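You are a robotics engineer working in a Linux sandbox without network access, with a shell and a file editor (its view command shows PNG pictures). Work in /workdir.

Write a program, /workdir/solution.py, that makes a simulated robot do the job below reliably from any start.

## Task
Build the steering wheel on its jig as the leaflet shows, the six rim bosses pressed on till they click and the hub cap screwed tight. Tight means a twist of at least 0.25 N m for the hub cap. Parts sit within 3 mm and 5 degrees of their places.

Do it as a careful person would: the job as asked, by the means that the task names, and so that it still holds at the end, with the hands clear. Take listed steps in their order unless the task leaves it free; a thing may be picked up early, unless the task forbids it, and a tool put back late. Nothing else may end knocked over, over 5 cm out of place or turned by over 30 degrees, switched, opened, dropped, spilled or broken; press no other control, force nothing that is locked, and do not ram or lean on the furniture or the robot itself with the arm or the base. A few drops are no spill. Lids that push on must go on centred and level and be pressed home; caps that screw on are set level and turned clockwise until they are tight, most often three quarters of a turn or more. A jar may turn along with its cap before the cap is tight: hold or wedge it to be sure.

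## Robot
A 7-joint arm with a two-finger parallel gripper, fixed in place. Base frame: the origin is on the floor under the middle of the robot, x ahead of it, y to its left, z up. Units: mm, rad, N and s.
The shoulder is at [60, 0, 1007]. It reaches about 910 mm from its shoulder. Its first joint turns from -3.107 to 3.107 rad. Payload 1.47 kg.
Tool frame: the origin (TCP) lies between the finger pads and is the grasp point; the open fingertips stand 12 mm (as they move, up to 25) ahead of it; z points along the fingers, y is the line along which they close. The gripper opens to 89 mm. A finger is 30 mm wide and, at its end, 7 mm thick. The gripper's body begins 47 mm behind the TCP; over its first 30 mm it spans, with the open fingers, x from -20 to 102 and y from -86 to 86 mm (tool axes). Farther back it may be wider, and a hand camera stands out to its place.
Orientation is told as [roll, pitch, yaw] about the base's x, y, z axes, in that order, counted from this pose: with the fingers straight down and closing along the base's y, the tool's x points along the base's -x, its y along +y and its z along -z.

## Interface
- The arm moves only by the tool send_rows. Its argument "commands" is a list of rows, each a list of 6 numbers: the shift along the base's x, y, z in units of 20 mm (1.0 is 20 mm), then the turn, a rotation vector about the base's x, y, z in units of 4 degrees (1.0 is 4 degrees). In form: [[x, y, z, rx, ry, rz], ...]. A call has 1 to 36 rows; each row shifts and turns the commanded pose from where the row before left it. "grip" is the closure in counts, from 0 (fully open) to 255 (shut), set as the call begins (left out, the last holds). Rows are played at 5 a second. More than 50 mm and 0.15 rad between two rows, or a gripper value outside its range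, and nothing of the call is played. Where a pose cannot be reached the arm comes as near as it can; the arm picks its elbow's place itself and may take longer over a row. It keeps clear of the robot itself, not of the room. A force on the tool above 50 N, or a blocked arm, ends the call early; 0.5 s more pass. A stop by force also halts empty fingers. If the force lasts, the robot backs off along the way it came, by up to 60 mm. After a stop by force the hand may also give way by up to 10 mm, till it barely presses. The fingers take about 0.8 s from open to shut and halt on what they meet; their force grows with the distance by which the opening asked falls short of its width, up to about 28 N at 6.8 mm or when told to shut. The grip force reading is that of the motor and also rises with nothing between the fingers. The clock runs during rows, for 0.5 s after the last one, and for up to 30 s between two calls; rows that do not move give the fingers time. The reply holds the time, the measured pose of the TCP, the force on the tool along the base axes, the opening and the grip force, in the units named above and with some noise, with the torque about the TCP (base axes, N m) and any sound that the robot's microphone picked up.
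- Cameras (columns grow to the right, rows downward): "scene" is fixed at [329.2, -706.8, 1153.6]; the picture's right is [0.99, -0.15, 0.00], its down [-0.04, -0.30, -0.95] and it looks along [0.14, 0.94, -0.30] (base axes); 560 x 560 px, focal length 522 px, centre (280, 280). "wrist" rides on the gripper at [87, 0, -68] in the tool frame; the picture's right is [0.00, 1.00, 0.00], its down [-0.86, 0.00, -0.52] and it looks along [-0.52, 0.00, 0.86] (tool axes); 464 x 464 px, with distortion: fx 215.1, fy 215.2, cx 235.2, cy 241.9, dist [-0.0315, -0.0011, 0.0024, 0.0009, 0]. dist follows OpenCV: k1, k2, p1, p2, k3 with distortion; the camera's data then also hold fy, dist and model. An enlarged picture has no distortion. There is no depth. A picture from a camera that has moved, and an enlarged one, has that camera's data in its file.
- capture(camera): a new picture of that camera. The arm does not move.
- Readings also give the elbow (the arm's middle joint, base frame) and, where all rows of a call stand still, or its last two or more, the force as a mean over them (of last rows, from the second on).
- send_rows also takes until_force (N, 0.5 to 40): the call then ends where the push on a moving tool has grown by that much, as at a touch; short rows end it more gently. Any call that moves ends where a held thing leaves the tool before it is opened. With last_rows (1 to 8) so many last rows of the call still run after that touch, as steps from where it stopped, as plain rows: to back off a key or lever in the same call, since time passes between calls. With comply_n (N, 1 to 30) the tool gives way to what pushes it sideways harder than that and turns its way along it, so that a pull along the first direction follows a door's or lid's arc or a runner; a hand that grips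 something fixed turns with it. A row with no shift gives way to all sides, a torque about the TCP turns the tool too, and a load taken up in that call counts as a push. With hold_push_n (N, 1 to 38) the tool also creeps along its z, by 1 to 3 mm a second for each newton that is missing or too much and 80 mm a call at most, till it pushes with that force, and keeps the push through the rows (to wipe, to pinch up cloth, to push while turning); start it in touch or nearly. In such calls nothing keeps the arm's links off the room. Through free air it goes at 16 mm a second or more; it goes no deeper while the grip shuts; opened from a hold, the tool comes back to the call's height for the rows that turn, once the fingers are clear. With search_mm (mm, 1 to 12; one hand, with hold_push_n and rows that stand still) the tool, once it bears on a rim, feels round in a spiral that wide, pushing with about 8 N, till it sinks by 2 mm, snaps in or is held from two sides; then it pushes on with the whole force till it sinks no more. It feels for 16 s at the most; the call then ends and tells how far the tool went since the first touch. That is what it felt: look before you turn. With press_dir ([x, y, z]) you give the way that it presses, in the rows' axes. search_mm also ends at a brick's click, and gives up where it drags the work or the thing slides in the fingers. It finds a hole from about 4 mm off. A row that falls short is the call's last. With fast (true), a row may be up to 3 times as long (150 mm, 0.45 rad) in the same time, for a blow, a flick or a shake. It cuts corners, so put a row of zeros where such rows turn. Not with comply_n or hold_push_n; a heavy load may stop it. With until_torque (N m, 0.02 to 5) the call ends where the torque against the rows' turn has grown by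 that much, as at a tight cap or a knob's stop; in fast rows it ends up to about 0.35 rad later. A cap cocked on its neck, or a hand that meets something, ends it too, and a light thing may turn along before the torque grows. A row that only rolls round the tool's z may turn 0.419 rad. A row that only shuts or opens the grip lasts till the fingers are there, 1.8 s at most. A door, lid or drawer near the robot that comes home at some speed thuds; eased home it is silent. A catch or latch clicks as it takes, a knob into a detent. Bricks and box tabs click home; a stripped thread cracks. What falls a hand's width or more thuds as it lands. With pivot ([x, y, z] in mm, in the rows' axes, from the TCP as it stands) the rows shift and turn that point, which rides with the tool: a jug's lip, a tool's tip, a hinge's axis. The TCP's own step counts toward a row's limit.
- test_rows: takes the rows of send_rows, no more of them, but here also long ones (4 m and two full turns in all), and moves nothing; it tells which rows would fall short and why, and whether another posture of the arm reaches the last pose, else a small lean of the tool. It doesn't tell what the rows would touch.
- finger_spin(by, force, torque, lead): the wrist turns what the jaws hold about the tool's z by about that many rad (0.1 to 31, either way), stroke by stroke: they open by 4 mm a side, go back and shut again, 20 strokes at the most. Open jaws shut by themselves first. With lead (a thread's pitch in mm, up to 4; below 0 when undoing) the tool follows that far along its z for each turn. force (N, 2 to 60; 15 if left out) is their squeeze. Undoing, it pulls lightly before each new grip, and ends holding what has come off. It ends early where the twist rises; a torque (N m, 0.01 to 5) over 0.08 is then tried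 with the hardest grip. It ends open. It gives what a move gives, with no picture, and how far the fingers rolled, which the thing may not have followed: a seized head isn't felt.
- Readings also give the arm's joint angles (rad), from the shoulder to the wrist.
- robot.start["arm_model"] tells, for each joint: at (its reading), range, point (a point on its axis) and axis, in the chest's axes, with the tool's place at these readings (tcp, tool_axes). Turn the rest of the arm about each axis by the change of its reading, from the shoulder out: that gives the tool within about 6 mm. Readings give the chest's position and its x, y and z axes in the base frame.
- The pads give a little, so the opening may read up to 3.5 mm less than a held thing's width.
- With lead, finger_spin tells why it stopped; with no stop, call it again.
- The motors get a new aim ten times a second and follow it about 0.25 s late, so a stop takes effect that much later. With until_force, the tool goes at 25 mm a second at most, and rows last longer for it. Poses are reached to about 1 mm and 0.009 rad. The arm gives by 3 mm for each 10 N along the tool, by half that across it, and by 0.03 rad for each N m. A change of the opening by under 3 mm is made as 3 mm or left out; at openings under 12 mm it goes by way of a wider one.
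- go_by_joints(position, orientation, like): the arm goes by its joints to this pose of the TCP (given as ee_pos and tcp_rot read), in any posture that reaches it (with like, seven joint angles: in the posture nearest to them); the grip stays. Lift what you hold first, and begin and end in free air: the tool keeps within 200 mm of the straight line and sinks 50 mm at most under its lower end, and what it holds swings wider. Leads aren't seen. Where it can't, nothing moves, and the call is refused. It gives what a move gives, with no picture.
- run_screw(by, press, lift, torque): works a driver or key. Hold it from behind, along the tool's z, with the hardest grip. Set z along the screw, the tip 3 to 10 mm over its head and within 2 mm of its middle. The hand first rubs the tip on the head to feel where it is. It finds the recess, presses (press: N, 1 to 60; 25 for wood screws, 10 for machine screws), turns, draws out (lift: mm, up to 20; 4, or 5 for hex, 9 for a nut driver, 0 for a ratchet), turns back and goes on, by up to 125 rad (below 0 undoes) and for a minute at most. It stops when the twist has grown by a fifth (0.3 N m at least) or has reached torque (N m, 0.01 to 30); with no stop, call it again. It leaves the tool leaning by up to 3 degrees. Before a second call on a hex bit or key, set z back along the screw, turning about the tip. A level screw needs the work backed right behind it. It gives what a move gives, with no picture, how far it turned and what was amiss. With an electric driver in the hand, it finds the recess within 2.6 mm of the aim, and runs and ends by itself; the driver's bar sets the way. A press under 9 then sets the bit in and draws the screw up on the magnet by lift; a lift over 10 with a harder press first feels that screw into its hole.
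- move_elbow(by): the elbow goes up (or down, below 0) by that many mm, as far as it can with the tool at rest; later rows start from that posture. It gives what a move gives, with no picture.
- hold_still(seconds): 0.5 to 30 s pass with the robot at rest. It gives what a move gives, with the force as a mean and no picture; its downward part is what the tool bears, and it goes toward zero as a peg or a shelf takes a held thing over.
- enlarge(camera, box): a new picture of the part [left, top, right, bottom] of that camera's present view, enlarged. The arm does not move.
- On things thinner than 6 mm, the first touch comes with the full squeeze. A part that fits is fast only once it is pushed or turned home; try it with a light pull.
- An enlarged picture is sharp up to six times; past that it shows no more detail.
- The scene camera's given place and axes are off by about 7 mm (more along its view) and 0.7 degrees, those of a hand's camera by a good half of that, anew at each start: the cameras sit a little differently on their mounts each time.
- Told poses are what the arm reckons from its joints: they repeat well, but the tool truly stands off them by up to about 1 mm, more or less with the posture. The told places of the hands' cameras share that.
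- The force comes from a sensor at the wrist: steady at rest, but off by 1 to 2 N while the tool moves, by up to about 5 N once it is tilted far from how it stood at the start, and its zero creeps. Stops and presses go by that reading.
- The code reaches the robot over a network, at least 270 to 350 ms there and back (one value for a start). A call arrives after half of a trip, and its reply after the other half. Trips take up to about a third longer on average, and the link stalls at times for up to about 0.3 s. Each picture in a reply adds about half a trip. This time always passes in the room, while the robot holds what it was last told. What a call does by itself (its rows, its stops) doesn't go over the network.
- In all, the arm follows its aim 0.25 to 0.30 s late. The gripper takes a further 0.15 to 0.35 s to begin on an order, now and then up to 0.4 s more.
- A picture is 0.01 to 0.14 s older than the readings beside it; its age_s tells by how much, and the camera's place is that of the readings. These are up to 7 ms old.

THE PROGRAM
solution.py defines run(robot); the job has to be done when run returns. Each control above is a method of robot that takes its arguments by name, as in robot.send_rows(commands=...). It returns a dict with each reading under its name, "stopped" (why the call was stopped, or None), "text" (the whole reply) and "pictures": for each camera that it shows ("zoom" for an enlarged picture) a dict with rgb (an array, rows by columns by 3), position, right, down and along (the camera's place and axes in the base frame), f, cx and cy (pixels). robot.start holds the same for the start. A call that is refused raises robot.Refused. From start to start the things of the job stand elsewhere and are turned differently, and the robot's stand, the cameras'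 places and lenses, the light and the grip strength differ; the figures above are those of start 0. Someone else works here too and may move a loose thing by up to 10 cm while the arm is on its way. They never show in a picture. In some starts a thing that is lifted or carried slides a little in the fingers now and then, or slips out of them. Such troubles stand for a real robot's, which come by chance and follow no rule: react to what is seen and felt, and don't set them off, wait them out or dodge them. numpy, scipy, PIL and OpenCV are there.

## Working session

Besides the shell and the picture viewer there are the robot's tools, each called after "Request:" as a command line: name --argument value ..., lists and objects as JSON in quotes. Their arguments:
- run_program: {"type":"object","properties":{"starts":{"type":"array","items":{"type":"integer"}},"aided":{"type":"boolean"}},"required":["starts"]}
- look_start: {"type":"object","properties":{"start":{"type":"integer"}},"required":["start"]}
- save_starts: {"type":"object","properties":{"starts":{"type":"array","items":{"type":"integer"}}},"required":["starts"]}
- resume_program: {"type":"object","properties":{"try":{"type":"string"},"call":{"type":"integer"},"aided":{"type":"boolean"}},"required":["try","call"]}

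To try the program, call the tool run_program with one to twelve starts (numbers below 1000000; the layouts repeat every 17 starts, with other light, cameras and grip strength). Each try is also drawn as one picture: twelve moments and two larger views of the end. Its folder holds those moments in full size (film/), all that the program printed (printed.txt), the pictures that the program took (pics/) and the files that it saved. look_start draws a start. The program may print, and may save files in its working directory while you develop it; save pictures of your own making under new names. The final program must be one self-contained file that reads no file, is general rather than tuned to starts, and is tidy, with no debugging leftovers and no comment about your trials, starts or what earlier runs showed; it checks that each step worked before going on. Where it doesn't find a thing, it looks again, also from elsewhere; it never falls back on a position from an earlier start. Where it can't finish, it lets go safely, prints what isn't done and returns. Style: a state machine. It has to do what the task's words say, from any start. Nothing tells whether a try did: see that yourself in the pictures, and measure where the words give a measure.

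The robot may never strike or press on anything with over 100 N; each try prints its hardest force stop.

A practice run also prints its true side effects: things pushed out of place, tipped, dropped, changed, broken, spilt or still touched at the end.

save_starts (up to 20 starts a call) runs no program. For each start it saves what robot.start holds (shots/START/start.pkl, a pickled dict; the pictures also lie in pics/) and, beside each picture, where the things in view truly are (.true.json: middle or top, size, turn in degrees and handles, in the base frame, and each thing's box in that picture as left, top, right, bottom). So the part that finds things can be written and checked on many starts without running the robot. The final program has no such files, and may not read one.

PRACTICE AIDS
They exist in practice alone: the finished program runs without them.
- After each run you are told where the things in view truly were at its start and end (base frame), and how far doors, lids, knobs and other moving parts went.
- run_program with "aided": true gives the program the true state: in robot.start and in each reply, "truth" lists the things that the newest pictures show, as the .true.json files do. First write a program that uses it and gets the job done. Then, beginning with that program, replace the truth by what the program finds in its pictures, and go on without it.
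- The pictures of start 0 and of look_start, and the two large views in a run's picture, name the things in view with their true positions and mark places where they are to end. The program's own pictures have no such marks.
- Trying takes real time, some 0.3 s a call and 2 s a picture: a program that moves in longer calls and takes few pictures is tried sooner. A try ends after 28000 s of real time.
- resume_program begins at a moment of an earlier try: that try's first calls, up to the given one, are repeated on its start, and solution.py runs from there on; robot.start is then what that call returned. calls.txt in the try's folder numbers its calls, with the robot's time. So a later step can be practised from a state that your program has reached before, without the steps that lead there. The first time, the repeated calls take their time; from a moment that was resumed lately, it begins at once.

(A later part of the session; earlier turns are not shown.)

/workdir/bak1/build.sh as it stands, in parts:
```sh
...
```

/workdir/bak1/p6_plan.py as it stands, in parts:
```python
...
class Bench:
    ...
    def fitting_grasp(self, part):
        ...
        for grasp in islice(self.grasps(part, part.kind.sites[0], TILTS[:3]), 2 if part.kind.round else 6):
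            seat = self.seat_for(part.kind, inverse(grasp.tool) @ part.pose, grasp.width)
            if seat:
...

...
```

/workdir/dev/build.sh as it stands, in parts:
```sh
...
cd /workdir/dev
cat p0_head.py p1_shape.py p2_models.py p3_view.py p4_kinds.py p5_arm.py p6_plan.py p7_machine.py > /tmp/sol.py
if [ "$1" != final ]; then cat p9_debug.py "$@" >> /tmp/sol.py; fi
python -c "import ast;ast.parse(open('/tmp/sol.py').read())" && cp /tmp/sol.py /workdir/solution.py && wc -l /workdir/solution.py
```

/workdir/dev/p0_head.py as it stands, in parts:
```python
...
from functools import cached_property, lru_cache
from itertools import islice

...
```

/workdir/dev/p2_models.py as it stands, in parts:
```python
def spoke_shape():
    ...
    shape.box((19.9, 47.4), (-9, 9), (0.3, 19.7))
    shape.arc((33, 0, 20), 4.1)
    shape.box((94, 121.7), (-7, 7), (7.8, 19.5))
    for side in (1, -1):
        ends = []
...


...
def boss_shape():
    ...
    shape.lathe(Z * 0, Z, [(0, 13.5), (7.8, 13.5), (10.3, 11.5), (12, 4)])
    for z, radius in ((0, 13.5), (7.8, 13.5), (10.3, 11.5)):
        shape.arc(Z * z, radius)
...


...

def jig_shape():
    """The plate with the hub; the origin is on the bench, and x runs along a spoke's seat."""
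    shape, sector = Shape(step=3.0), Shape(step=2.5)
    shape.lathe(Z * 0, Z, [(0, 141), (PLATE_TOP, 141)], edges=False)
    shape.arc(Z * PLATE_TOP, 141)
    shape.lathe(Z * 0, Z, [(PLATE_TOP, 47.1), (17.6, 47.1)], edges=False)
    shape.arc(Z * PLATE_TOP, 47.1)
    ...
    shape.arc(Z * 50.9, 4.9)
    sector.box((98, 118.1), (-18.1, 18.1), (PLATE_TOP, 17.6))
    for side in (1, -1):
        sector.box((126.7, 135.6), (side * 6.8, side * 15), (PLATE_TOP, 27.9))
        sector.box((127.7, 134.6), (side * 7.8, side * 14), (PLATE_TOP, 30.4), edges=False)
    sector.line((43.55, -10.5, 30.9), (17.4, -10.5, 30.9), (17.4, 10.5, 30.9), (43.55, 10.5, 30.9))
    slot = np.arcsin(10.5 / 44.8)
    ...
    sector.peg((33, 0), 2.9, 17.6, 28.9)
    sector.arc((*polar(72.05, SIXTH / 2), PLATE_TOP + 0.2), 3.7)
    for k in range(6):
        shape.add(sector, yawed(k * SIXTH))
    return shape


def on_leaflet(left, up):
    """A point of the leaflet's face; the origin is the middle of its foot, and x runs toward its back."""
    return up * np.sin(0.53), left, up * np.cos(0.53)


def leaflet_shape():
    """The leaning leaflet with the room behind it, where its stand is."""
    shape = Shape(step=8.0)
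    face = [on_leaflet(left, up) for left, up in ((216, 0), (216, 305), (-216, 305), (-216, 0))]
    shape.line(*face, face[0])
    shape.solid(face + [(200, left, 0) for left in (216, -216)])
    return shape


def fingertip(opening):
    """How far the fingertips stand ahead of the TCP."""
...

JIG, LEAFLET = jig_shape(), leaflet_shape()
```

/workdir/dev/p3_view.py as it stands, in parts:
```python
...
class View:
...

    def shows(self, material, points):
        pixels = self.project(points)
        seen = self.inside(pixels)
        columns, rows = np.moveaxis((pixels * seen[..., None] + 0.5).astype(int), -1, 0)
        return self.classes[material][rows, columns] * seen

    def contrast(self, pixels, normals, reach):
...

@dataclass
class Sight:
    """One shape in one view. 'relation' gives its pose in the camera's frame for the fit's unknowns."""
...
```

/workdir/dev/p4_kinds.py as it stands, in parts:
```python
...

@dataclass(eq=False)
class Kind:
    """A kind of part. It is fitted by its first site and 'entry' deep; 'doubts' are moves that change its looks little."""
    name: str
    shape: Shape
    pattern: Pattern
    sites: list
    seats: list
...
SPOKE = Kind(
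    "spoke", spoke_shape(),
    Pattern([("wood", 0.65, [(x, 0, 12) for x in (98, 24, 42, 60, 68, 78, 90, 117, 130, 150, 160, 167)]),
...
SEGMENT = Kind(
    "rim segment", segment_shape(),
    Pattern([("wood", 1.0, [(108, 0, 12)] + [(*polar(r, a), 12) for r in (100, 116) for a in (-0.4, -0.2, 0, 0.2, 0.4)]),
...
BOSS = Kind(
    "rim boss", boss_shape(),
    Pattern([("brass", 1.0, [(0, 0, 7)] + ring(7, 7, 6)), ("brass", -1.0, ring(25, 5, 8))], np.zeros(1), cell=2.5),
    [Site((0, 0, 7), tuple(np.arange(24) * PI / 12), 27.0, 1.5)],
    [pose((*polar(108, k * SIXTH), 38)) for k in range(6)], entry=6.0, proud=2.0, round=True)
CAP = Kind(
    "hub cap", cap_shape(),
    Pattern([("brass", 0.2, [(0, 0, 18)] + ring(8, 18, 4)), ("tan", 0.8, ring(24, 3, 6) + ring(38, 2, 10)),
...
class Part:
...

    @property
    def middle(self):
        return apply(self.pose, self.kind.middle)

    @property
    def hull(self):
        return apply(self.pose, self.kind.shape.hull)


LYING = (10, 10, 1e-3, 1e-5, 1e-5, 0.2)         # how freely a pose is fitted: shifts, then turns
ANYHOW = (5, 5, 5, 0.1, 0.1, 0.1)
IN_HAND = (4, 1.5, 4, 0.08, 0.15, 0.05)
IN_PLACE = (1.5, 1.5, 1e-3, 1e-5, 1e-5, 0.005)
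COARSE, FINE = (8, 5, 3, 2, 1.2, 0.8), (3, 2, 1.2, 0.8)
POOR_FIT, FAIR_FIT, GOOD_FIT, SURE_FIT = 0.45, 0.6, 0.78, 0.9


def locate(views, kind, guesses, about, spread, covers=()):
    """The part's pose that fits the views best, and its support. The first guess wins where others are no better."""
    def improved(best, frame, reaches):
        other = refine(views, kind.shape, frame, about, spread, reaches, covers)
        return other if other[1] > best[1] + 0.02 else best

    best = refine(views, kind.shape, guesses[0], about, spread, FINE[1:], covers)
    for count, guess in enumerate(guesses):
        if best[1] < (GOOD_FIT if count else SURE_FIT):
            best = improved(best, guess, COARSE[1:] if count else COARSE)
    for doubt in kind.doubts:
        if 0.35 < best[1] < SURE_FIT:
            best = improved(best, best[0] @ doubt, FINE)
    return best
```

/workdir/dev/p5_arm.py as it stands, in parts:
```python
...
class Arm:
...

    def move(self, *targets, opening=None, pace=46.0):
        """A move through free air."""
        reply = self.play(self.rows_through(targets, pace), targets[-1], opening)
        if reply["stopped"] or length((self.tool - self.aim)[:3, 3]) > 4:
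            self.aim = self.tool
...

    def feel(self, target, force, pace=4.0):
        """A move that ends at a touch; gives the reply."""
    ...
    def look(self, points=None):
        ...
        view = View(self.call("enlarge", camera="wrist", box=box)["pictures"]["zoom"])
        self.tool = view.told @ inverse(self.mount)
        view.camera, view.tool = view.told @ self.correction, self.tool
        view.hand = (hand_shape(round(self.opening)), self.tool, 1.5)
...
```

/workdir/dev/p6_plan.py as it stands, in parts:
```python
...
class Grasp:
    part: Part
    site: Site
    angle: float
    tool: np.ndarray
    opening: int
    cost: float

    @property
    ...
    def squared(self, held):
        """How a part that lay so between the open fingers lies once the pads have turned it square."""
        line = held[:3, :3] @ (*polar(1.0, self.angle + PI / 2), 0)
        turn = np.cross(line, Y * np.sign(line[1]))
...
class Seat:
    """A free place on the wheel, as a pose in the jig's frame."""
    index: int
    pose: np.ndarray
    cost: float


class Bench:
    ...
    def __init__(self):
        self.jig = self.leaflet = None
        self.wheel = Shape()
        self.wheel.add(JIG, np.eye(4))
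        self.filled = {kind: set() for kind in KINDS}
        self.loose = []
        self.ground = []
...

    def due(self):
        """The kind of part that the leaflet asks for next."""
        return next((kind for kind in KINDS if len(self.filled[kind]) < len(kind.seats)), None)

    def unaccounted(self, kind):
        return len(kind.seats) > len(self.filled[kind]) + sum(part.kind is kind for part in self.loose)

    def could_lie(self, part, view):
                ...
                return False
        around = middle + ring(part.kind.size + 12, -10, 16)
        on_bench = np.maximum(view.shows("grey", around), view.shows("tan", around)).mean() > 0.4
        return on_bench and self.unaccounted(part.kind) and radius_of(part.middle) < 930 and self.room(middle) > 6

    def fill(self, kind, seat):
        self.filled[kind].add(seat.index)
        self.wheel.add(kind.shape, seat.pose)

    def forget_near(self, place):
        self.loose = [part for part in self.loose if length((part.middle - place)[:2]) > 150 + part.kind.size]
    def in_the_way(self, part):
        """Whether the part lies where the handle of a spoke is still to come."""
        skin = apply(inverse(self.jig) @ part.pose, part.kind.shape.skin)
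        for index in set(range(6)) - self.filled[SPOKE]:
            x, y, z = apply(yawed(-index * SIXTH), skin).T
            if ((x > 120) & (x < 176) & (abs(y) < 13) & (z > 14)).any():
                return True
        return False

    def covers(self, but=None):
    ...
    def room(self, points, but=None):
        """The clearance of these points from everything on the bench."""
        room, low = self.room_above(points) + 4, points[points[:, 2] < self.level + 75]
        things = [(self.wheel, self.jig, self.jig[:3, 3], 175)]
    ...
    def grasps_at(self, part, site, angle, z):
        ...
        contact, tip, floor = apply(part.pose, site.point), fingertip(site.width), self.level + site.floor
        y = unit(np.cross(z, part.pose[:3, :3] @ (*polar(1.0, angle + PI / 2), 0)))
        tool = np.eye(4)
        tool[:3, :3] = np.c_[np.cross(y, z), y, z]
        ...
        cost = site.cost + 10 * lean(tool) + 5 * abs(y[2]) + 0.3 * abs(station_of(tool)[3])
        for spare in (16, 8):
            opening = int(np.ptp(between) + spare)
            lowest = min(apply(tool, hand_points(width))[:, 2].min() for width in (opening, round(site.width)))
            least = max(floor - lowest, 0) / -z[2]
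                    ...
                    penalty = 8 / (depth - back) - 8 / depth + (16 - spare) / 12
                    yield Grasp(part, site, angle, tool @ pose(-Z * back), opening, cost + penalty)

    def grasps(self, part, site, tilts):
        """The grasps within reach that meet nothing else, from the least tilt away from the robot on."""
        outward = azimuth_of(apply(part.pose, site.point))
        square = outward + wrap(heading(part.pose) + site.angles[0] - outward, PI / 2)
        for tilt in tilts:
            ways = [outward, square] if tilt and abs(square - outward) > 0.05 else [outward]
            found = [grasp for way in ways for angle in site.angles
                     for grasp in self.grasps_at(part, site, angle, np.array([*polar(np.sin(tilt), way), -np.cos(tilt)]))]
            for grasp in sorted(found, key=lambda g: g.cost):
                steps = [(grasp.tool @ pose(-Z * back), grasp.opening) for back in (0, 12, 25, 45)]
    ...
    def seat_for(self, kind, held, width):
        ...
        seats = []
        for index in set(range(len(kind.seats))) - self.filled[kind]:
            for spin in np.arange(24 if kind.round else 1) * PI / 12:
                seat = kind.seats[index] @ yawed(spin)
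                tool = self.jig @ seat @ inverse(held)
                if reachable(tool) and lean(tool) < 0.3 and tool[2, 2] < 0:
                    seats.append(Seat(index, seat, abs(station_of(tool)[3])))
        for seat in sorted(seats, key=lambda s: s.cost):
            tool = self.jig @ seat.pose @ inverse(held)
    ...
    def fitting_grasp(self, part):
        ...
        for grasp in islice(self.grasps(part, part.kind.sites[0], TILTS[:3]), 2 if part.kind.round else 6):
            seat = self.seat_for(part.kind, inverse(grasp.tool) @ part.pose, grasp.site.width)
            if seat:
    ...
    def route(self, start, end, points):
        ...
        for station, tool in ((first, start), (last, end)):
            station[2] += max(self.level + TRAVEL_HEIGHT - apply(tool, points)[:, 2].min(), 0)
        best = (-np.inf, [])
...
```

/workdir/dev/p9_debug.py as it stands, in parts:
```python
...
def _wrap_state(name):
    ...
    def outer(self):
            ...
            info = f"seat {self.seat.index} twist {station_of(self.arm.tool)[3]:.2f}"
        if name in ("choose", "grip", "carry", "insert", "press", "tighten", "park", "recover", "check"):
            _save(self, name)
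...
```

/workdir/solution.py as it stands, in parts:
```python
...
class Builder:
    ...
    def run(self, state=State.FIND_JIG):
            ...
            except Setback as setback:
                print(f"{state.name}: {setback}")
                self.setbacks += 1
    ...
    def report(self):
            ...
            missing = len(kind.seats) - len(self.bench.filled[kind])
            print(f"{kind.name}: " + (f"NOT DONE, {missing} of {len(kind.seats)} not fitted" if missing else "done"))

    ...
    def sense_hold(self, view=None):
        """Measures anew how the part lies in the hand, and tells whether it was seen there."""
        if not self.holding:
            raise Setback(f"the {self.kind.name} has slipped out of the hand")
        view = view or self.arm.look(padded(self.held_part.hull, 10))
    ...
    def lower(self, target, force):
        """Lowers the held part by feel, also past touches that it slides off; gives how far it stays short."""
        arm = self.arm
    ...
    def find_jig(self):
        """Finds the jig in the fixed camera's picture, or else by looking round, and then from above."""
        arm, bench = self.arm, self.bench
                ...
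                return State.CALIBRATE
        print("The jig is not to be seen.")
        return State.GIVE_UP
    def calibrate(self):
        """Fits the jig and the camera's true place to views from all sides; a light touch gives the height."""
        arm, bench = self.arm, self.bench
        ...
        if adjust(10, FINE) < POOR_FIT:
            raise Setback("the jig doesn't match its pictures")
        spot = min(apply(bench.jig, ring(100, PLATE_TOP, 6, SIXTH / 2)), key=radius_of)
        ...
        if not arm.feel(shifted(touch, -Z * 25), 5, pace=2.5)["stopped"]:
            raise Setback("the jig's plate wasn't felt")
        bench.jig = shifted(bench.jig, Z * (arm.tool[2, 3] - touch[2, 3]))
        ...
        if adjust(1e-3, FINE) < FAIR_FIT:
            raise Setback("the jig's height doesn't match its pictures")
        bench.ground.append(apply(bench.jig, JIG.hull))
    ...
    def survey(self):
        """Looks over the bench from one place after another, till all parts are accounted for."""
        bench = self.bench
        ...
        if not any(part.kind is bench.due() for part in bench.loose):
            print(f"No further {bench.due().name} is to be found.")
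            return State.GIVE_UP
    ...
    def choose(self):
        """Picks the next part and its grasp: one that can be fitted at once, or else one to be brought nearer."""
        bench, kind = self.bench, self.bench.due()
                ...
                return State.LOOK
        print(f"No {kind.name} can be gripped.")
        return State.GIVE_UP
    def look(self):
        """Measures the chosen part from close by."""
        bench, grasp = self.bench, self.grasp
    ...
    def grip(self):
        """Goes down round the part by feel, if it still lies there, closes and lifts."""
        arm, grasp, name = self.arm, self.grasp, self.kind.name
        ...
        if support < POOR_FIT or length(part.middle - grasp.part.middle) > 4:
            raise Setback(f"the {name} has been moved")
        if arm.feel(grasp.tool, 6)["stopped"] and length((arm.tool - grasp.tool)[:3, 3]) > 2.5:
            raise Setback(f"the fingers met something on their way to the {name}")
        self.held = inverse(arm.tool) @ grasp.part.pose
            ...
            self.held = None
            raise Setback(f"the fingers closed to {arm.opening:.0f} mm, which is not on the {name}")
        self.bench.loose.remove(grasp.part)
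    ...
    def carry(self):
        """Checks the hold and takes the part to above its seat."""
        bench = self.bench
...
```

Request:
resume_program --try "017_start2" --call 105

```text
start 2: the program ran to its end; ended at 249 s after 76 calls; force stops 0; side effects: wheel spoke is still touched; picture: runs/019_start2/film.png
truly, at the start (base frame, mm): wheel spoke middle [581.0, 521.0, 753.0], turned 18.0 degrees; wheel spoke middle [360.0, 355.0, 753.0], turned -167.0 degrees; wheel spoke middle [341.0, 529.0, 753.0], turned 124.0 degrees; wheel spoke middle [562.0, 220.0, 753.0], turned -154.0 degrees; wheel spoke middle [545.0, 325.0, 753.0], turned 178.0 degrees; wheel spoke middle [624.0, 427.0, 753.0], turned 178.0 degrees; rim segment middle [340.0, -177.0, 750.0], turned -174.0 degrees; rim segment middle [326.0, -509.0, 750.0], turned 17.0 degrees; rim segment middle [621.0, -139.0, 750.0], turned 112.0 degrees; rim segment middle [614.0, -229.0, 750.0], turned -98.0 degrees; rim segment middle [675.0, -445.0, 750.0], turned 164.0 degrees; rim segment middle [465.0, -419.0, 750.0], turned -153.0 degrees; rim boss middle [336.0, -294.0, 746.0], turned 29.0 degrees; rim boss middle [284.0, -205.0, 746.0], turned 11.0 degrees; rim boss middle [637.0, -350.0, 746.0], turned -33.0 degrees; rim boss middle [462.0, -279.0, 746.0], turned -108.0 degrees
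truly, at the end (base frame, mm): wheel spoke middle [581.0, 521.0, 753.0], turned 18.0 degrees; wheel spoke middle [360.0, 355.0, 753.0], turned -167.0 degrees; wheel spoke middle [523.0, 48.0, 771.0], turned 30.0 degrees; wheel spoke middle [358.0, 47.0, 771.0], turned 150.0 degrees; wheel spoke middle [490.0, -6.0, 848.0], turned -151.0 degrees; wheel spoke middle [624.0, 427.0, 753.0], turned 178.0 degrees; rim segment middle [340.0, -177.0, 750.0], turned -174.0 degrees; rim segment middle [326.0, -509.0, 750.0], turned 17.0 degrees; rim segment middle [621.0, -139.0, 750.0], turned 112.0 degrees; rim segment middle [614.0, -229.0, 750.0], turned -98.0 degrees; rim segment middle [675.0, -445.0, 750.0], turned 164.0 degrees; rim segment middle [465.0, -419.0, 750.0], turned -153.0 degrees; rim boss middle [336.0, -294.0, 746.0], turned 29.0 degrees; rim boss middle [284.0, -205.0, 746.0], turned 11.0 degrees; rim boss middle [637.0, -350.0, 746.0], turned -33.0 degrees; rim boss middle [462.0, -279.0, 746.0], turned -108.0 degrees
.01 op16.7 q7 -0.562 
RESULT x+.4 err [ 0.18 -0.52  1.31] reading [-0.33  0.19  1.53] turn [ 0.18 -0.3  -0.38]
   #156 t219 send_ 1 {} p[514.8   5.6 869.4] F[-0.4 -0.2 -0.2] Mz0.0 op16.7 q7 -0.564 
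RESULT y+.4 err [ 1.27 -0.55  1.83] reading [0.77 0.29 1.53] turn [ 0.16 -0.3  -0.38]
   #158 t220 send_ 1 {} p[513.7   6.2 869. ] F[ 0.  -0.2 -0.1] Mz0.01 op16.7 q7 -0.562 
RESULT y+.4 err [ 0.47 -0.41  1.62] reading [-0.33  0.49  1.13] turn [ 0.19 -0.29 -0.38]
   #160 t222 send_ 1 {} p[513.7   6.3 869.2] F[-0.1  0.  -0.2] Mz0.0 op16.7 q7 -0.562 
RESULT y+.4 err [ 0.47 -0.91  1.71] reading [-0.33  0.19  1.33] turn [ 0.19 -0.3  -0.38]
   #162 t224 send_ 1 {} p[514.4   7.2 870.1] F[0.1 0.  0.1] Mz0.01 op16.7 q7 -0.559 
RESULT y+.4 err [ 0.8  -0.34  2.4 ] reading [0.37 0.69 2.23] turn [ 0.17 -0.32 -0.38]
   #164 t226 send_ 6 {'until_force': 10} p[514.5   7.  861.2] F[-0.2  0.  -0.2] Mz0.01 op16.7 q7 -0.571 
RESULT feel13 err [ 1.03 -0.42  1.86] reading [0.47 0.49 1.33] turn [ 0.17 -0.28 -0.39]
   #166 t229 send_ 6 {'until_force': 10} p[514.6   7.2 854.1] F[ 0.1 -0.1 -0.1] Mz0.01 op16.7 q7 -0.581 
RESULT feel13b err [ 1.18 -0.43  2.31] reading [0.57 0.69 2.23] turn [ 0.18 -0.31 -0.39]
   #168 t232 send_ 11 {} p[514.3   6.6 870.3] F[-0.4 -0.1 -0.1] Mz0.01 op16.7 q7 -0.559 
RESULT updown (0, 0) err [ 0.74 -0.62  2.75] reading [0.27 0.09 2.43] turn [ 0.18 -0.28 -0.39]
   #170 t235 send_ 6 {} p[514.7   6.7 870.4] F[-0.4  0.3 -0.3] Mz0.01 op16.7 q7 -0.559 
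RESULT updown (0, 0) err [ 1.15 -0.52  2.74] reading [0.67 0.19 2.53] turn [ 0.18 -0.29 -0.39]
   #172 t238 send_ 6 {} p[514.    6.5 870.1] F[-0.1 -0.1 -0.2] Mz0.01 op16.7 q7 -0.557 
RESULT updown (-0.6, 0) err [ 1.05 -0.24  2.25] reading [ 0.57 -0.01  2.23] turn [ 0.18 -0.27 -0.37]
   #174 t240 send_ 6 {} p[513.7   6.2 869.9] F[-0.3  0.1 -0.5] Mz0.01 op16.7 q7 -0.559 
RESULT updown (0, -0.6) err [ 0.96 -0.85  2.34] reading [0.27 0.29 2.03] turn [ 0.18 -0.28 -0.37]
   #176 t243 send_ 6 {} p[514.5   6.4 870.5] F[-0.4 -0.1 -0.3] Mz0.02 op16.7 q7 -0.559 
RESULT updown (0.6, 0) err [ 0.93 -0.73  2.77] reading [0.47 0.49 2.63] turn [ 0.16 -0.27 -0.39]
   #178 t246 send_ 6 {} p[514.2   6.8 870.2] F[-0.2  0.1 -0.3] Mz0.01 op16.7 q7 -0.557 
RESULT updown (0, 0.6) err [ 0.87 -0.63  2.83] reading [0.17 0.29 2.33] turn [ 0.18 -0.29 -0.38]
   #180 t248 send_ 6 {'until_force': 10} p[514.5   6.6 862.5] F[-0.3  0.  -0.2] Mz0.01 op16.7 q7 -0.567 
RESULT feel13 err [ 1.04 -0.74  3.16] reading [0.47 0.09 2.63] turn [ 0.16 -0.28 -0.39]
```

```bash
cd /workdir/runs; grep RESULT 019_start2/printed.txt | cut -c8-
```

```text
start err [ 0.44 -0.76  0.62] reading [-0.53  0.09  0.73] turn [ 0.21 -0.28 -0.4 ]
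down25 err [ 0.54 -0.58  0.72] reading [-0.03  0.49  0.53] turn [ 0.2  -0.29 -0.41]
x+.4 err [ 0.13 -0.59  0.74] reading [-0.43  0.49  0.43] turn [ 0.19 -0.28 -0.4 ]
x+.4 err [ 0.56 -1.09  0.61] reading [ 0.27 -0.21  0.63] turn [ 0.19 -0.3  -0.4 ]
x+.4 err [ 0.16 -1.09  0.61] reading [-0.33 -0.21  0.63] turn [ 0.19 -0.3  -0.39]
x+.4 err [ 1.28 -0.62  0.71] reading [0.77 0.29 0.53] turn [ 0.19 -0.3  -0.37]
y+.4 err [ 1.27 -1.02  0.71] reading [ 0.57 -0.11  0.43] turn [ 0.19 -0.3  -0.38]
y+.4 err [ 0.24 -0.91  0.54] reading [-0.43 -0.01  0.23] turn [ 0.19 -0.28 -0.39]
y+.4 err [ 0.84 -0.51  0.54] reading [0.27 0.59 0.23] turn [ 0.18 -0.28 -0.39]
y+.4 err [ 0.74 -0.91  0.55] reading [0.17 0.09 0.13] turn [ 0.18 -0.28 -0.39]
feel13 err [ 0.63 -0.8   0.84] reading [-0.13  0.29  0.53] turn [ 0.2  -0.27 -0.38]
feel13b err [ 0.65 -0.92  0.85] reading [ 0.17 -0.01  0.93] turn [ 0.18 -0.28 -0.39]
updown (0, 0) err [ 1.17 -0.81  1.91] reading [0.47 0.09 1.43] turn [ 0.18 -0.3  -0.39]
updown (0, 0) err [ 0.96 -0.71  1.72] reading [0.27 0.19 1.43] turn [ 0.18 -0.3  -0.39]
updown (-0.6, 0) err [ 0.54 -0.3   1.44] reading [-0.03  0.59  1.33] turn [ 0.19 -0.28 -0.39]
updown (0, -0.6) err [ 1.03 -0.32  1.56] reading [0.47 0.49 1.43] turn [ 0.18 -0.27 -0.39]
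updown (0.6, 0) err [ 0.73 -0.41  1.55] reading [0.07 0.39 1.43] turn [ 0.18 -0.27 -0.4 ]
updown (0, 0.6) err [ 0.92 -1.11  1.36] reading [ 0.37 -0.31  1.33] turn [ 0.18 -0.27 -0.4 ]
feel13 err [ 0.15 -0.52  2.13] reading [-0.53  0.39  1.63] turn [ 0.18 -0.29 -0.39]
start err [-0.15 -1.42  1.53] reading [-0.63 -0.61  1.23] turn [ 0.17 -0.29 -0.4 ]
down25 err [ 0.89 -0.18  1.53] reading [0.67 0.19 2.33] turn [ 0.16 -0.3  -0.36]
x+.4 err [ 0.48 -0.35  1.62] reading [-0.23  0.79  1.53] turn [ 0.16 -0.31 -0.38]
x+.4 err [ 0.98 -0.53  1.31] reading [0.57 0.09 1.53] turn [ 0.18 -0.31 -0.38]
x+.4 err [ 0.58 -0.43  1.31] reading [0.07 0.19 1.53] turn [ 0.18 -0.31 -0.38]
x+.4 err [ 0.18 -0.52  1.31] reading [-0.33  0.19  1.53] turn [ 0.18 -0.3  -0.38]
y+.4 err [ 1.27 -0.55  1.83] reading [0.77 0.29 1.53] turn [ 0.16 -0.3  -0.38]
y+.4 err [ 0.47 -0.41  1.62] reading [-0.33  0.49  1.13] turn [ 0.19 -0.29 -0.38]
y+.4 err [ 0.47 -0.91  1.71] reading [-0.33  0.19  1.33] turn [ 0.19 -0.3  -0.38]
y+.4 err [ 0.8  -0.34  2.4 ] reading [0.37 0.69 2.23] turn [ 0.17 -0.32 -0.38]
feel13 err [ 1.03 -0.42  1.86] reading [0.47 0.49 1.33] turn [ 0.17 -0.28 -0.39]
feel13b err [ 1.18 -0.43  2.31] reading [0.57 0.69 2.23] turn [ 0.18 -0.31 -0.39]
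updown (0, 0) err [ 0.74 -0.62  2.75] reading [0.27 0.09 2.43] turn [ 0.18 -0.28 -0.39]
updown (0, 0) err [ 1.15 -0.52  2.74] reading [0.67 0.19 2.53] turn [ 0.18 -0.29 -0.39]
updown (-0.6, 0) err [ 1.05 -0.24  2.25] reading [ 0.57 -0.01  2.23] turn [ 0.18 -0.27 -0.37]
updown (0, -0.6) err [ 0.96 -0.85  2.34] reading [0.27 0.29 2.03] turn [ 0.18 -0.28 -0.37]
updown (0.6, 0) err [ 0.93 -0.73  2.77] reading [0.47 0.49 2.63] turn [ 0.16 -0.27 -0.39]
updown (0, 0.6) err [ 0.87 -0.63  2.83] reading [0.17 0.29 2.33] turn [ 0.18 -0.29 -0.38]
feel13 err [ 1.04 -0.74  3.16] reading [0.47 0.09 2.63] turn [ 0.16 -0.28 -0.39]
```

```bash
cd /workdir/dev; cat > /tmp/t.py <<'E'
import pickle, numpy as np, sys
exec(open('/workdir/solution.py').read().split("# ================================================================ DEVELOPMENT")[0])
np.set_printoptions(suppress=True, precision=3)
for s in range(0,9):
    st=pickle.load(open(f'/workdir/shots/{s}/start.pkl','rb'))
    a=Arm(type("R",(),{"start":st}))
    print(s, st['ee_pos'], st['tcp_rot'], a.mount[:3,3], Rotation.from_matrix(a.mount[:3,:3]).as_rotvec(), st['pictures']['wrist']['position'])
E
python /tmp/t.py; ls ../runs/019_start2/pics | tail -3; cat ../runs/019_start2/pics/$(ls ../runs/019_start2/pics | grep json | tail -1)
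```

```text
0 [404.6, -49.1, 1105.4] [0.002, 0.0, 0.0] [ 86.     -0.164 -67.9  ] [-0.425 -0.425  1.526] [ 318.6  -49.4 1173.3]
1 [476.2, -54.2, 1040.4] [0.0, 0.0, 0.0] [ 86.9  -0.4 -67.9] [-0.425 -0.426  1.529] [ 389.3  -54.6 1108.3]
2 [453.5, 19.6, 1016.8] [0.002, -0.002, 0.0] [ 86.365  -0.565 -67.674] [-0.425 -0.427  1.529] [ 367.    18.9 1084.3]
3 [468.9, 126.3, 1003.4] [0.0, 0.0, -0.002] [ 87.099  -0.474 -67.8  ] [-0.426 -0.426  1.529] [ 381.8  126.  1071.2]
4 [250.7, 279.0, 999.0] [0.002, 0.0, 0.0] [ 86.2     0.135 -67.7  ] [-0.427 -0.426  1.528] [ 164.5  279.  1066.7]
5 [202.0, 438.8, 1012.4] [0.0, 0.0, 0.0] [ 87.1  -0.4 -67.9] [-0.426 -0.428  1.529] [ 114.9  438.4 1080.3]
6 [313.4, -282.6, 1037.5] [0.002, 0.002, 0.002] [ 86.737  -0.591 -67.728] [-0.425 -0.429  1.528] [ 226.8 -283.5 1105.4]
7 [283.0, -442.4, 1055.0] [0.0, 0.0, 0.002] [ 86.1     0.072 -67.6  ] [-0.426 -0.426  1.528] [ 196.9 -442.5 1122.6]
8 [272.3, 437.5, 1104.6] [0.0, 0.0, 0.0] [ 85.7   0.2 -68. ] [-0.424 -0.427  1.529] [ 186.6  437.7 1172.6]
210_zoom.png
213_zoom.json
213_zoom.png
{"position": [590.4, 48.2, 930.6], "right": [0.4888, -0.8723, -0.0071], "down": [-0.7443, -0.4212, 0.5182], "along": [-0.4551, -0.2481, -0.8552], "f": 190.3, "cx": 237.2, "cy": 245.8, "age_s": 0.099}
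```

```bash
cd /workdir/dev; cat > /tmp/x_ins.py <<'E'

def run(robot):
    b = Builder(robot)
    arm = b.arm
    def show(tag):
        for k in range(2):
            r = arm.call("hold_still", seconds=0.5)
            t = arm.tool
            v = arm.look()
            m = inverse(t) @ v.told
            print("RESULT", tag, "mount", m[:3, 3], "turn(tool axes)", np.degrees(turn_between(arm.mount, m)), "aimerr", (t - arm.aim)[:3, 3], np.degrees(turn_between(arm.aim, t)))
    print("RESULT", arm.mount[:3, 3])
    show("start")
    arm.swing_to(from_station(0, 400, 1000))
    for az, r, z, tw in ((0, 400, 1000, 0), (0, 400, 1000, 1.2), (0, 400, 1000, 2.4), (0, 400, 1000, 0), (0, 400, 1000, -1.5), (0, 600, 950, -1.5), (0.8, 600, 950, 0), (0, 350, 900, 0)):
        try:
            arm.move(from_station(az, r, z, tw))
        except Setback as s:
            print("RESULT", s)
        show(f"{az} {r} {z} {tw}")
E
./build.sh /tmp/x_ins.py
```

```text
1642 /workdir/solution.py
```

Request:
run_program --starts '[2]'

```text
start 2: the program ran to its end; ended at 62 s after 45 calls; force stops 0; side effects: none; picture: runs/020_start2/film.png
truly, at the start (base frame, mm): wheel spoke middle [581.0, 521.0, 753.0], turned 18.0 degrees; wheel spoke middle [360.0, 355.0, 753.0], turned -167.0 degrees; wheel spoke middle [341.0, 529.0, 753.0], turned 124.0 degrees; wheel spoke middle [562.0, 220.0, 753.0], turned -154.0 degrees; wheel spoke middle [545.0, 325.0, 753.0], turned 178.0 degrees; wheel spoke middle [624.0, 427.0, 753.0], turned 178.0 degrees; rim segment middle [340.0, -177.0, 750.0], turned -174.0 degrees; rim segment middle [326.0, -509.0, 750.0], turned 17.0 degrees; rim segment middle [621.0, -139.0, 750.0], turned 112.0 degrees; rim segment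 middle [614.0, -229.0, 750.0], turned -98.0 degrees; rim segment middle [675.0, -445.0, 750.0], turned 164.0 degrees; rim segment middle [465.0, -419.0, 750.0], turned -153.0 degrees; rim boss middle [336.0, -294.0, 746.0], turned 29.0 degrees; rim boss middle [284.0, -205.0, 746.0], turned 11.0 degrees; rim boss middle [637.0, -350.0, 746.0], turned -33.0 degrees; rim boss middle [462.0, -279.0, 746.0], turned -108.0 degrees
truly, at the end (base frame, mm): wheel spoke middle [581.0, 521.0, 753.0], turned 18.0 degrees; wheel spoke middle [360.0, 355.0, 753.0], turned -167.0 degrees; wheel spoke middle [341.0, 529.0, 753.0], turned 124.0 degrees; wheel spoke middle [562.0, 220.0, 753.0], turned -154.0 degrees; wheel spoke middle [545.0, 325.0, 753.0], turned 178.0 degrees; wheel spoke middle [624.0, 427.0, 753.0], turned 178.0 degrees; rim segment middle [340.0, -177.0, 750.0], turned -174.0 degrees; rim segment middle [326.0, -509.0, 750.0], turned 17.0 degrees; rim segment middle [621.0, -139.0, 750.0], turned 112.0 degrees; rim segment middle [614.0, -229.0, 750.0], turned -98.0 degrees; rim segment middle [675.0, -445.0, 750.0], turned 164.0 degrees; rim segment middle [465.0, -419.0, 750.0], turned -153.0 degrees; rim boss middle [336.0, -294.0, 746.0], turned 29.0 degrees; rim boss middle [284.0, -205.0, 746.0], turned 11.0 degrees; rim boss middle [637.0, -350.0, 746.0], turned -33.0 degrees; rim boss middle [462.0, -279.0, 746.0], turned -108.0 degrees
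.72] turn(tool axes) [-0.1   0.11  0.08] aimerr [ 0.44  0.18 -0.02] [ 0.29 -0.06  0.21]
   #24 t33 hold_ 0 {'seconds': 0.5} p[460.6   0.3 999.9] F[ 0.4  0.1 -0.2] Mz0.0 op88.7 q7 -0.007 
RESULT 0 400 1000 0 mount [ 86.57   0.37 -67.82] turn(tool axes) [-0.1   0.12  0.08] aimerr [ 0.44  0.18 -0.02] [ 0.29 -0.06  0.21]
   #26 t37 send_ 11 {} p[460.2   0.3 999.7] F[ 0.5  0.2 -0.3] Mz0.01 op88.7 q7 1.47 
   #27 t38 hold_ 0 {'seconds': 0.5} p[460.1   0.3 999.6] F[ 0.3  0.2 -0.3] Mz0.0 op88.7 q7 1.466 
RESULT 0 400 1000 -1.5 mount [ 86.97   0.07 -67.85] turn(tool axes) [-0.05 -0.02 -0.01] aimerr [ 0.02  0.18 -0.28] [-0.22 -0.19  0.02]
   #29 t40 hold_ 0 {'seconds': 0.5} p[460.1   0.3 999.6] F[ 0.2  0.3 -0.3] Mz0.01 op88.7 q7 1.466 
RESULT 0 400 1000 -1.5 mount [ 87.07   0.07 -67.85] turn(tool axes) [-0.05 -0.02 -0.01] aimerr [ 0.02  0.18 -0.28] [-0.22 -0.19  0.02]
   #31 t42 send_ 5 {} p[661.3   0.3 950. ] F[0.5 0.2 0.2] Mz0.0 op88.7 q7 1.546 
   #32 t44 hold_ 0 {'seconds': 0.5} p[660.2   0.3 949.9] F[ 0.3  0.2 -0.1] Mz0.0 op88.7 q7 1.546 
RESULT 0 600 950 -1.5 mount [ 87.09  -0.16 -67.75] turn(tool axes) [-0.01  0.02 -0.01] aimerr [-0.32  0.18 -0.1 ] [-0.22 -0.13  0.02]
   #34 t46 hold_ 0 {'seconds': 0.5} p[660.2   0.3 949.8] F[ 0.2  0.6 -0.3] Mz0.01 op88.7 q7 1.546 
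RESULT 0 600 950 -1.5 mount [ 87.09  -0.16 -67.85] turn(tool axes) [-0.01  0.02 -0.01] aimerr [-0.32  0.18 -0.2 ] [-0.22 -0.13  0.02]
   #36 t50 send_ 17 {} p[478.5 430.6 950.2] F[ 0.6  0.1 -0.1] Mz0.01 op88.7 q7 0.204 
   #37 t52 hold_ 0 {'seconds': 0.5} p[478.3 430.5 949.7] F[ 0.5  0.1 -0.2] Mz0.01 op88.7 q7 0.206 
RESULT 0.8 600 950 0 mount [ 86.06   0.34 -67.9 ] turn(tool axes) [-0.14  0.01  0.02] aimerr [ 0.09  0.01 -0.38] [0.16 0.16 0.09]
   #39 t54 hold_ 0 {'seconds': 0.5} p[478.3 430.5 949.8] F[ 0.4  0.1 -0.2] Mz0.0 op88.7 q7 0.206 
RESULT 0.8 600 950 0 mount [ 86.06   0.34 -67.8 ] turn(tool axes) [-0.14  0.01  0.02] aimerr [ 0.09  0.01 -0.28] [0.16 0.16 0.09]
   #41 t58 send_ 10 {} p[410.4   1.2 900.1] F[ 0.4  0.2 -0.3] Mz0.01 op88.7 q7 -0.112 
   #42 t59 hold_ 0 {'seconds': 0.5} p[410.3   1.2 900.1] F[ 0.3  0.4 -0.1] Mz0.01 op88.7 q7 -0.112 
RESULT 0 350 900 0 mount [ 87.13   0.57 -67.83] turn(tool axes) [-0.03 -0.02  0.06] aimerr [0.14 0.72 0.06] [ 0.29 -0.11  0.21]
   #44 t61 hold_ 0 {'seconds': 0.5} p[410.3   1.2 900.1] F[0.3 0.3 0.1] Mz0.01 op88.7 q7 -0.112 
RESULT 0 350 900 0 mount [ 87.13   0.57 -67.83] turn(tool axes) [-0.04 -0.02  0.06] aimerr [0.14 0.72 0.06] [ 0.29 -0.11  0.21]
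```

```bash
cd /workdir/runs; grep RESULT 020_start2/printed.txt | cut -c8-
```

```text
[ 86.36  -0.56 -67.67]
start mount [ 86.46  -0.46 -67.77] turn(tool axes) [-0.   -0.    0.02] aimerr [ 0.1 -0.2 -0.1] [0. 0. 0.]
start mount [ 86.46  -0.46 -67.67] turn(tool axes) [-0.   -0.    0.02] aimerr [ 0.1 -0.2  0. ] [0. 0. 0.]
0 400 1000 0 mount [ 86.4    0.32 -68.04] turn(tool axes) [-0.08  0.03 -0.04] aimerr [0.16 0.3  0.06] [ 0.29 -0.17 -0.02]
0 400 1000 0 mount [ 86.4    0.32 -68.04] turn(tool axes) [-0.08  0.03 -0.04] aimerr [0.16 0.3  0.06] [ 0.29 -0.17 -0.02]
0 400 1000 1.2 mount [ 86.06  -0.12 -67.83] turn(tool axes) [-0.09 -0.02 -0.04] aimerr [0.24 0.34 0.06] [0.15 0.07 0.03]
0 400 1000 1.2 mount [ 86.15  -0.16 -67.83] turn(tool axes) [-0.09 -0.02 -0.03] aimerr [0.24 0.24 0.06] [0.15 0.07 0.03]
0 400 1000 2.4 mount [ 86.45  -0.52 -67.97] turn(tool axes) [-0.05  0.    0.04] aimerr [ 0.3   0.5  -0.06] [-0.16 -0.01  0.09]
0 400 1000 2.4 mount [ 86.45  -0.52 -67.97] turn(tool axes) [-0.06  0.    0.04] aimerr [ 0.3   0.5  -0.06] [-0.16 -0.01  0.09]
0 400 1000 0 mount [ 86.57   0.37 -67.72] turn(tool axes) [-0.1   0.11  0.08] aimerr [ 0.44  0.18 -0.02] [ 0.29 -0.06  0.21]
0 400 1000 0 mount [ 86.57   0.37 -67.82] turn(tool axes) [-0.1   0.12  0.08] aimerr [ 0.44  0.18 -0.02] [ 0.29 -0.06  0.21]
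0 400 1000 -1.5 mount [ 86.97   0.07 -67.85] turn(tool axes) [-0.05 -0.02 -0.01] aimerr [ 0.02  0.18 -0.28] [-0.22 -0.19  0.02]
0 400 1000 -1.5 mount [ 87.07   0.07 -67.85] turn(tool axes) [-0.05 -0.02 -0.01] aimerr [ 0.02  0.18 -0.28] [-0.22 -0.19  0.02]
0 600 950 -1.5 mount [ 87.09  -0.16 -67.75] turn(tool axes) [-0.01  0.02 -0.01] aimerr [-0.32  0.18 -0.1 ] [-0.22 -0.13  0.02]
0 600 950 -1.5 mount [ 87.09  -0.16 -67.85] turn(tool axes) [-0.01  0.02 -0.01] aimerr [-0.32  0.18 -0.2 ] [-0.22 -0.13  0.02]
0.8 600 950 0 mount [ 86.06   0.34 -67.9 ] turn(tool axes) [-0.14  0.01  0.02] aimerr [ 0.09  0.01 -0.38] [0.16 0.16 0.09]
0.8 600 950 0 mount [ 86.06   0.34 -67.8 ] turn(tool axes) [-0.14  0.01  0.02] aimerr [ 0.09  0.01 -0.28] [0.16 0.16 0.09]
0 350 900 0 mount [ 87.13   0.57 -67.83] turn(tool axes) [-0.03 -0.02  0.06] aimerr [0.14 0.72 0.06] [ 0.29 -0.11  0.21]
0 350 900 0 mount [ 87.13   0.57 -67.83] turn(tool axes) [-0.04 -0.02  0.06] aimerr [0.14 0.72 0.06] [ 0.29 -0.11  0.21]
```

```bash
cd /workdir; rm -rf bak2; cp -r dev bak2; cd dev; cat > /tmp/e.py <<'E'
from ed import sub
# ---- models: hub apart from the plate
sub("p2_models.py", '''def jig_shape():
    """The plate with the hub; the origin is on the bench, and x runs along a spoke's seat."""
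    shape, sector = Shape(step=3.0), Shape(step=2.5)
    shape.lathe(Z * 0, Z, [(0, 141), (PLATE_TOP, 141)], edges=False)
    shape.arc(Z * PLATE_TOP, 141)
    shape.lathe(Z * 0, Z, [(PLATE_TOP, 47.1)''', '''def hub_shape():
    """The hub as it sits on the jig, with its slots, its pegs and its thread."""
    shape, sector = Shape(step=3.0), Shape(step=2.5)
    shape.lathe(Z * 0, Z, [(PLATE_TOP, 47.1)''')
sub("p2_models.py", '''    sector.box((98, 118.1), (-18.1, 18.1), (PLATE_TOP, 17.6))
    for side in (1, -1):
        sector.box((126.7, 135.6), (side * 6.8, side * 15), (PLATE_TOP, 27.9))
        sector.box((127.7, 134.6), (side * 7.8, side * 14), (PLATE_TOP, 30.4), edges=False)
''', '')
sub("p2_models.py", '''    sector.arc((*polar(72.05, SIXTH / 2), PLATE_TOP + 0.2), 3.7)
    for k in range(6):
        shape.add(sector, yawed(k * SIXTH))
    return shape
''', '''    for k in range(6):
        shape.add(sector, yawed(k * SIXTH))
    return shape


def jig_shape():
    """The plate with its pads, its posts and the hub; the origin is on the bench, and x runs along a spoke's seat."""
    shape, sector = Shape(step=3.0), Shape(step=2.5)
    shape.lathe(Z * 0, Z, [(0, 141), (PLATE_TOP, 141)], edges=False)
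    shape.arc(Z * PLATE_TOP, 141)
    shape.add(HUB, np.eye(4))
    sector.box((98, 118.1), (-18.1, 18.1), (PLATE_TOP, 17.6))
    for side in (1, -1):
        sector.box((126.7, 135.6), (side * 6.8, side * 15), (PLATE_TOP, 27.9))
        sector.box((127.7, 134.6), (side * 7.8, side * 14), (PLATE_TOP, 30.4), edges=False)
    sector.arc((*polar(72.05, SIXTH / 2), PLATE_TOP + 0.2), 3.7)
    for k in range(6):
        shape.add(sector, yawed(k * SIXTH))
    return shape
''')
sub("p2_models.py", "JIG, LEAFLET = jig_shape(), leaflet_shape()", "HUB = hub_shape()\nJIG, LEAFLET = jig_shape(), leaflet_shape()")
sub("p2_models.py", "    shape.arc((33, 0, 20), 4.1)\n", "    shape.arc((33, 0, 20), 4.1)\n    shape.arc((33, 0, 0), 4.1)\n")
sub("p2_models.py", "    for z, radius in ((0, 13.5), (7.8, 13.5), (10.3, 11.5)):", "    for z, radius in ((0, 4.0), (0, 13.5), (7.8, 13.5), (10.3, 11.5)):")

# ---- view
sub("p3_view.py", '''    def shows(self, material, points):
        pixels = self.project(points)
        seen = self.inside(pixels)
        columns, rows = np.moveaxis((pixels * seen[..., None] + 0.5).astype(int), -1, 0)
        return self.classes[material][rows, columns] * seen
''', '''    def values(self, chart, points):
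        """What a chart over the picture's pixels holds for these points; 0 outside of it."""
        pixels = self.project(points)
        seen = self.inside(pixels)
        columns, rows = np.moveaxis((pixels * seen[..., None] + 0.5).astype(int), -1, 0)
        return chart[rows, columns] * seen

    def shows(self, material, points):
        return self.values(self.classes[material], points)

    def covered(self, things):
        """The pixels on or next to these things, each given as (shape, pose, ...)."""
        mask = np.zeros(self.rgb.shape[:2], np.uint8)
        for shape, frame, *_ in things:
            into = inverse(self.camera) @ frame
            for seen in (apply(into, corners) for corners in shape.corners):
                if seen[:, 2].min() > 5:
                    cv2.fillConvexPoly(mask, cv2.convexHull(np.round(self.pixels(seen)).astype(np.int32)), 1)
        return cv2.dilate(mask, np.ones((5, 5))) > 0
''')

# ---- kinds
sub("p4_kinds.py", "    name: str\n    shape: Shape\n", "    name: str\n    material: str\n    shape: Shape\n")
sub("p4_kinds.py", '"spoke", spoke_shape()', '"spoke", "wood", spoke_shape()')
sub("p4_kinds.py", '"rim segment", segment_shape()', '"rim segment", "wood", segment_shape()')
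sub("p4_kinds.py", '"rim boss", boss_shape()', '"rim boss", "brass", boss_shape()')
sub("p4_kinds.py", '"hub cap", cap_shape()', '"hub cap", "brass", cap_shape()')
sub("p4_kinds.py", "entry=6.0, proud=2.0, round=True)", "entry=6.0, proud=2.0, round=True,\n    doubts=(turned_about(Z * 6, X * PI),))")
sub("p4_kinds.py", '''        return apply(self.pose, self.kind.shape.hull)
''', '''        return apply(self.pose, self.kind.shape.hull)

    def apart(self, frame, weights=(1, 1, 1)):
        """How far the part lies from that pose, at its worst point; a round part's spin doesn't count."""
        spin = heading(inverse(frame) @ self.pose) if self.kind.round else 0.0
        return np.linalg.norm((self.hull - apply(frame @ yawed(spin), self.kind.shape.hull)) * weights, axis=1).max()
''')
open("p4_kinds.py", "a").write('''

def rough_poses(views, charts, kind, place, level):
    """Poses of a part that lies anyhow near this place, one for each way to rest and to point, the likeliest first.

    The charts tell, pixel by pixel, what speaks for the part; random poses are bred toward the best of them.
    """
    random, flock, kept = np.random.default_rng(0), 800, 40
    points = random.choice(kind.shape.skin, 50, replace=False) - kind.middle
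    found = []
    for roll, yaw in product((0, PI, PI / 2, -PI / 2), np.arange(4) * PI / 2):
        rest = Rotation.from_rotvec(X * roll)
        scatter = np.array([10 + kind.size / 4, 10 + kind.size / 4, 12, 0.2, 0.2, 0.6])
        poses = np.tile([*place, 0, 0, yaw], (flock, 1))
        for scale in (1, *0.3 * 0.8 ** np.arange(11)):
            poses += random.normal(size=poses.shape) * scatter * scale
            turns = Rotation.from_euler("xyz", poses[:, 3:]) * rest
            spots = points @ turns.inv().as_matrix() + poses[:, None, :3]
            scores = np.mean([view.values(chart, spots) for view, chart in zip(views, charts)], (0, 2))
            scores -= 0.05 * np.maximum(level - spots[..., 2].min(1), 0) + 0.2 * (poses[:, 3:5] ** 2).sum(1)
            order = np.argsort(-scores)
            poses = np.repeat(poses[order[:kept]], flock // kept, 0)
        found.append((scores.max(), pose(poses[0, :3], turns[order[0]].as_rotvec()) @ pose(-kind.middle)))
    return [frame for _, frame in sorted(found, key=lambda pair: -pair[0])]
''')
sub("p0_head.py", "from itertools import islice", "from itertools import islice, product")

# ---- arm
sub("p5_arm.py", '''    def move(self, *targets, opening=None, pace=46.0):
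        """A move through free air."""
        reply = self.play(self.rows_through(targets, pace), targets[-1], opening)
''', '''    def move(self, *targets, opening=None, pace=46.0, **options):
        """A move through free air; what it misses its end by is partly made up for in the next one."""
        reply = self.play(self.rows_through(targets, pace), targets[-1], opening, **options)
''')
sub("p5_arm.py", '''    def feel(self, target, force, pace=4.0):''', '''    def back_off(self, shift):
        """A short way out of trouble; the next move starts from wherever it ends."""
        end = shifted(self.aim, shift)
        self.play(self.rows_through([end], 12.0) + [STILL], end)
        self.aim = self.tool

    def feel(self, target, force, pace=4.0):''')
sub("p5_arm.py", '''        self.tool = view.told @ inverse(self.mount)
''', '''        self.mount[:3, 3] += 0.25 * (inverse(self.tool) @ view.told - self.mount)[:3, 3]
        self.tool = view.told @ inverse(self.mount)
''')

# ---- plan
sub("p6_plan.py", '''    part: Part
    site: Site
    angle: float
    tool: np.ndarray
    opening: int
''', '''    part: Part
    site: Site
    angle: float
    tool: np.ndarray
    width: float
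    opening: int
''')
sub("p6_plan.py", "line = held[:3, :3] @ (*polar(1.0, self.angle + PI / 2), 0)", "line = held[:3, :3] @ (*polar(1.0, self.angle), 0)")
sub("p6_plan.py", '''    """A free place on the wheel, as a pose in the jig's frame."""
    index: int
    pose: np.ndarray
    cost: float
''', '''    """A place on the wheel, as a pose in the jig's frame."""
    kind: Kind
    index: int
    pose: np.ndarray
    cost: float = 0.0
''')
sub("p6_plan.py", '''        self.wheel = Shape()
        self.wheel.add(JIG, np.eye(4))
        self.filled = {kind: set() for kind in KINDS}
''', '''        self.wheel = JIG
        self.filled = []
''')
sub("p6_plan.py", '''    def due(self):
        """The kind of part that the leaflet asks for next."""
        return next((kind for kind in KINDS if len(self.filled[kind]) < len(kind.seats)), None)

    def unaccounted(self, kind):
        return len(kind.seats) > len(self.filled[kind]) + sum(part.kind is kind for part in self.loose)
''', '''    @property
    def clear_height(self):
        """The height above which nothing is in the way."""
        return max([self.level + TRAVEL_HEIGHT] + [part.hull[:, 2].max() + 10 for part in self.loose])

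    def free_seats(self, kind):
        taken = [seat.index for seat in self.filled if seat.kind is kind]
        return [Seat(kind, index, frame) for index, frame in enumerate(kind.seats) if index not in taken]

    def due(self):
        """The kind of part that the leaflet asks for next."""
        return next(filter(self.free_seats, KINDS), None)

    def unaccounted(self, kind):
        return len(self.free_seats(kind)) > sum(part.kind is kind for part in self.loose)

    def on_seat(self, seat):
        return Part(seat.kind, self.jig @ seat.pose)

    def seat_under(self, part):
        """The free seat that the part lies on, home or not yet pressed or screwed down, if any."""
        return next((seat for seat in self.free_seats(part.kind) for proud in (0, 0.5, 1)
                     if part.apart(shifted(self.on_seat(seat).pose, Z * proud * part.kind.proud)) < 3), None)

    def set_filled(self, seats):
        self.filled, self.wheel = seats, Shape()
        self.wheel.add(JIG, np.eye(4))
        for seat in seats:
            self.wheel.add(seat.kind.shape, seat.pose)

    def surrounded(self, view, place, radius):
        """Whether the view shows the bench or the jig round this place."""
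        around = place + ring(radius, -10, 16)
        return radius_of(place) < 930 and np.maximum(view.shows("grey", around), view.shows("tan", around)).mean() > 0.4
''')
sub("p6_plan.py", '''        around = middle + ring(part.kind.size + 12, -10, 16)
        on_bench = np.maximum(view.shows("grey", around), view.shows("tan", around)).mean() > 0.4
        return on_bench and self.unaccounted(part.kind) and radius_of(part.middle) < 930 and self.room(middle) > 6

    def fill(self, kind, seat):
        self.filled[kind].add(seat.index)
        self.wheel.add(kind.shape, seat.pose)
''', '''        return self.surrounded(view, part.middle, part.kind.size + 12) and self.unaccounted(part.kind) and self.room(middle) > 6

    def evidence(self, view, kind):
        """What each pixel says for (1) or against (-1) a further part of this kind; known things say little."""
        alike = [part for part in self.loose + [self.on_seat(seat) for seat in self.filled] if part.kind.material == kind.material]
        known = [(part.kind.shape, part.pose) for part in alike] + [(HUB, self.jig)] * (kind.material == "wood")
        chart = 2 * view.classes[kind.material] - 1
        chart = np.where(view.covered(known), np.minimum(chart, 0.2), chart)
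        return np.where(view.covered([view.hand] + [(LEAFLET, self.leaflet)] * (self.leaflet is not None)), 0, chart)

    def suspects(self, view, kind):
        """The places where the view shows more of this kind's material than is known, the largest first."""
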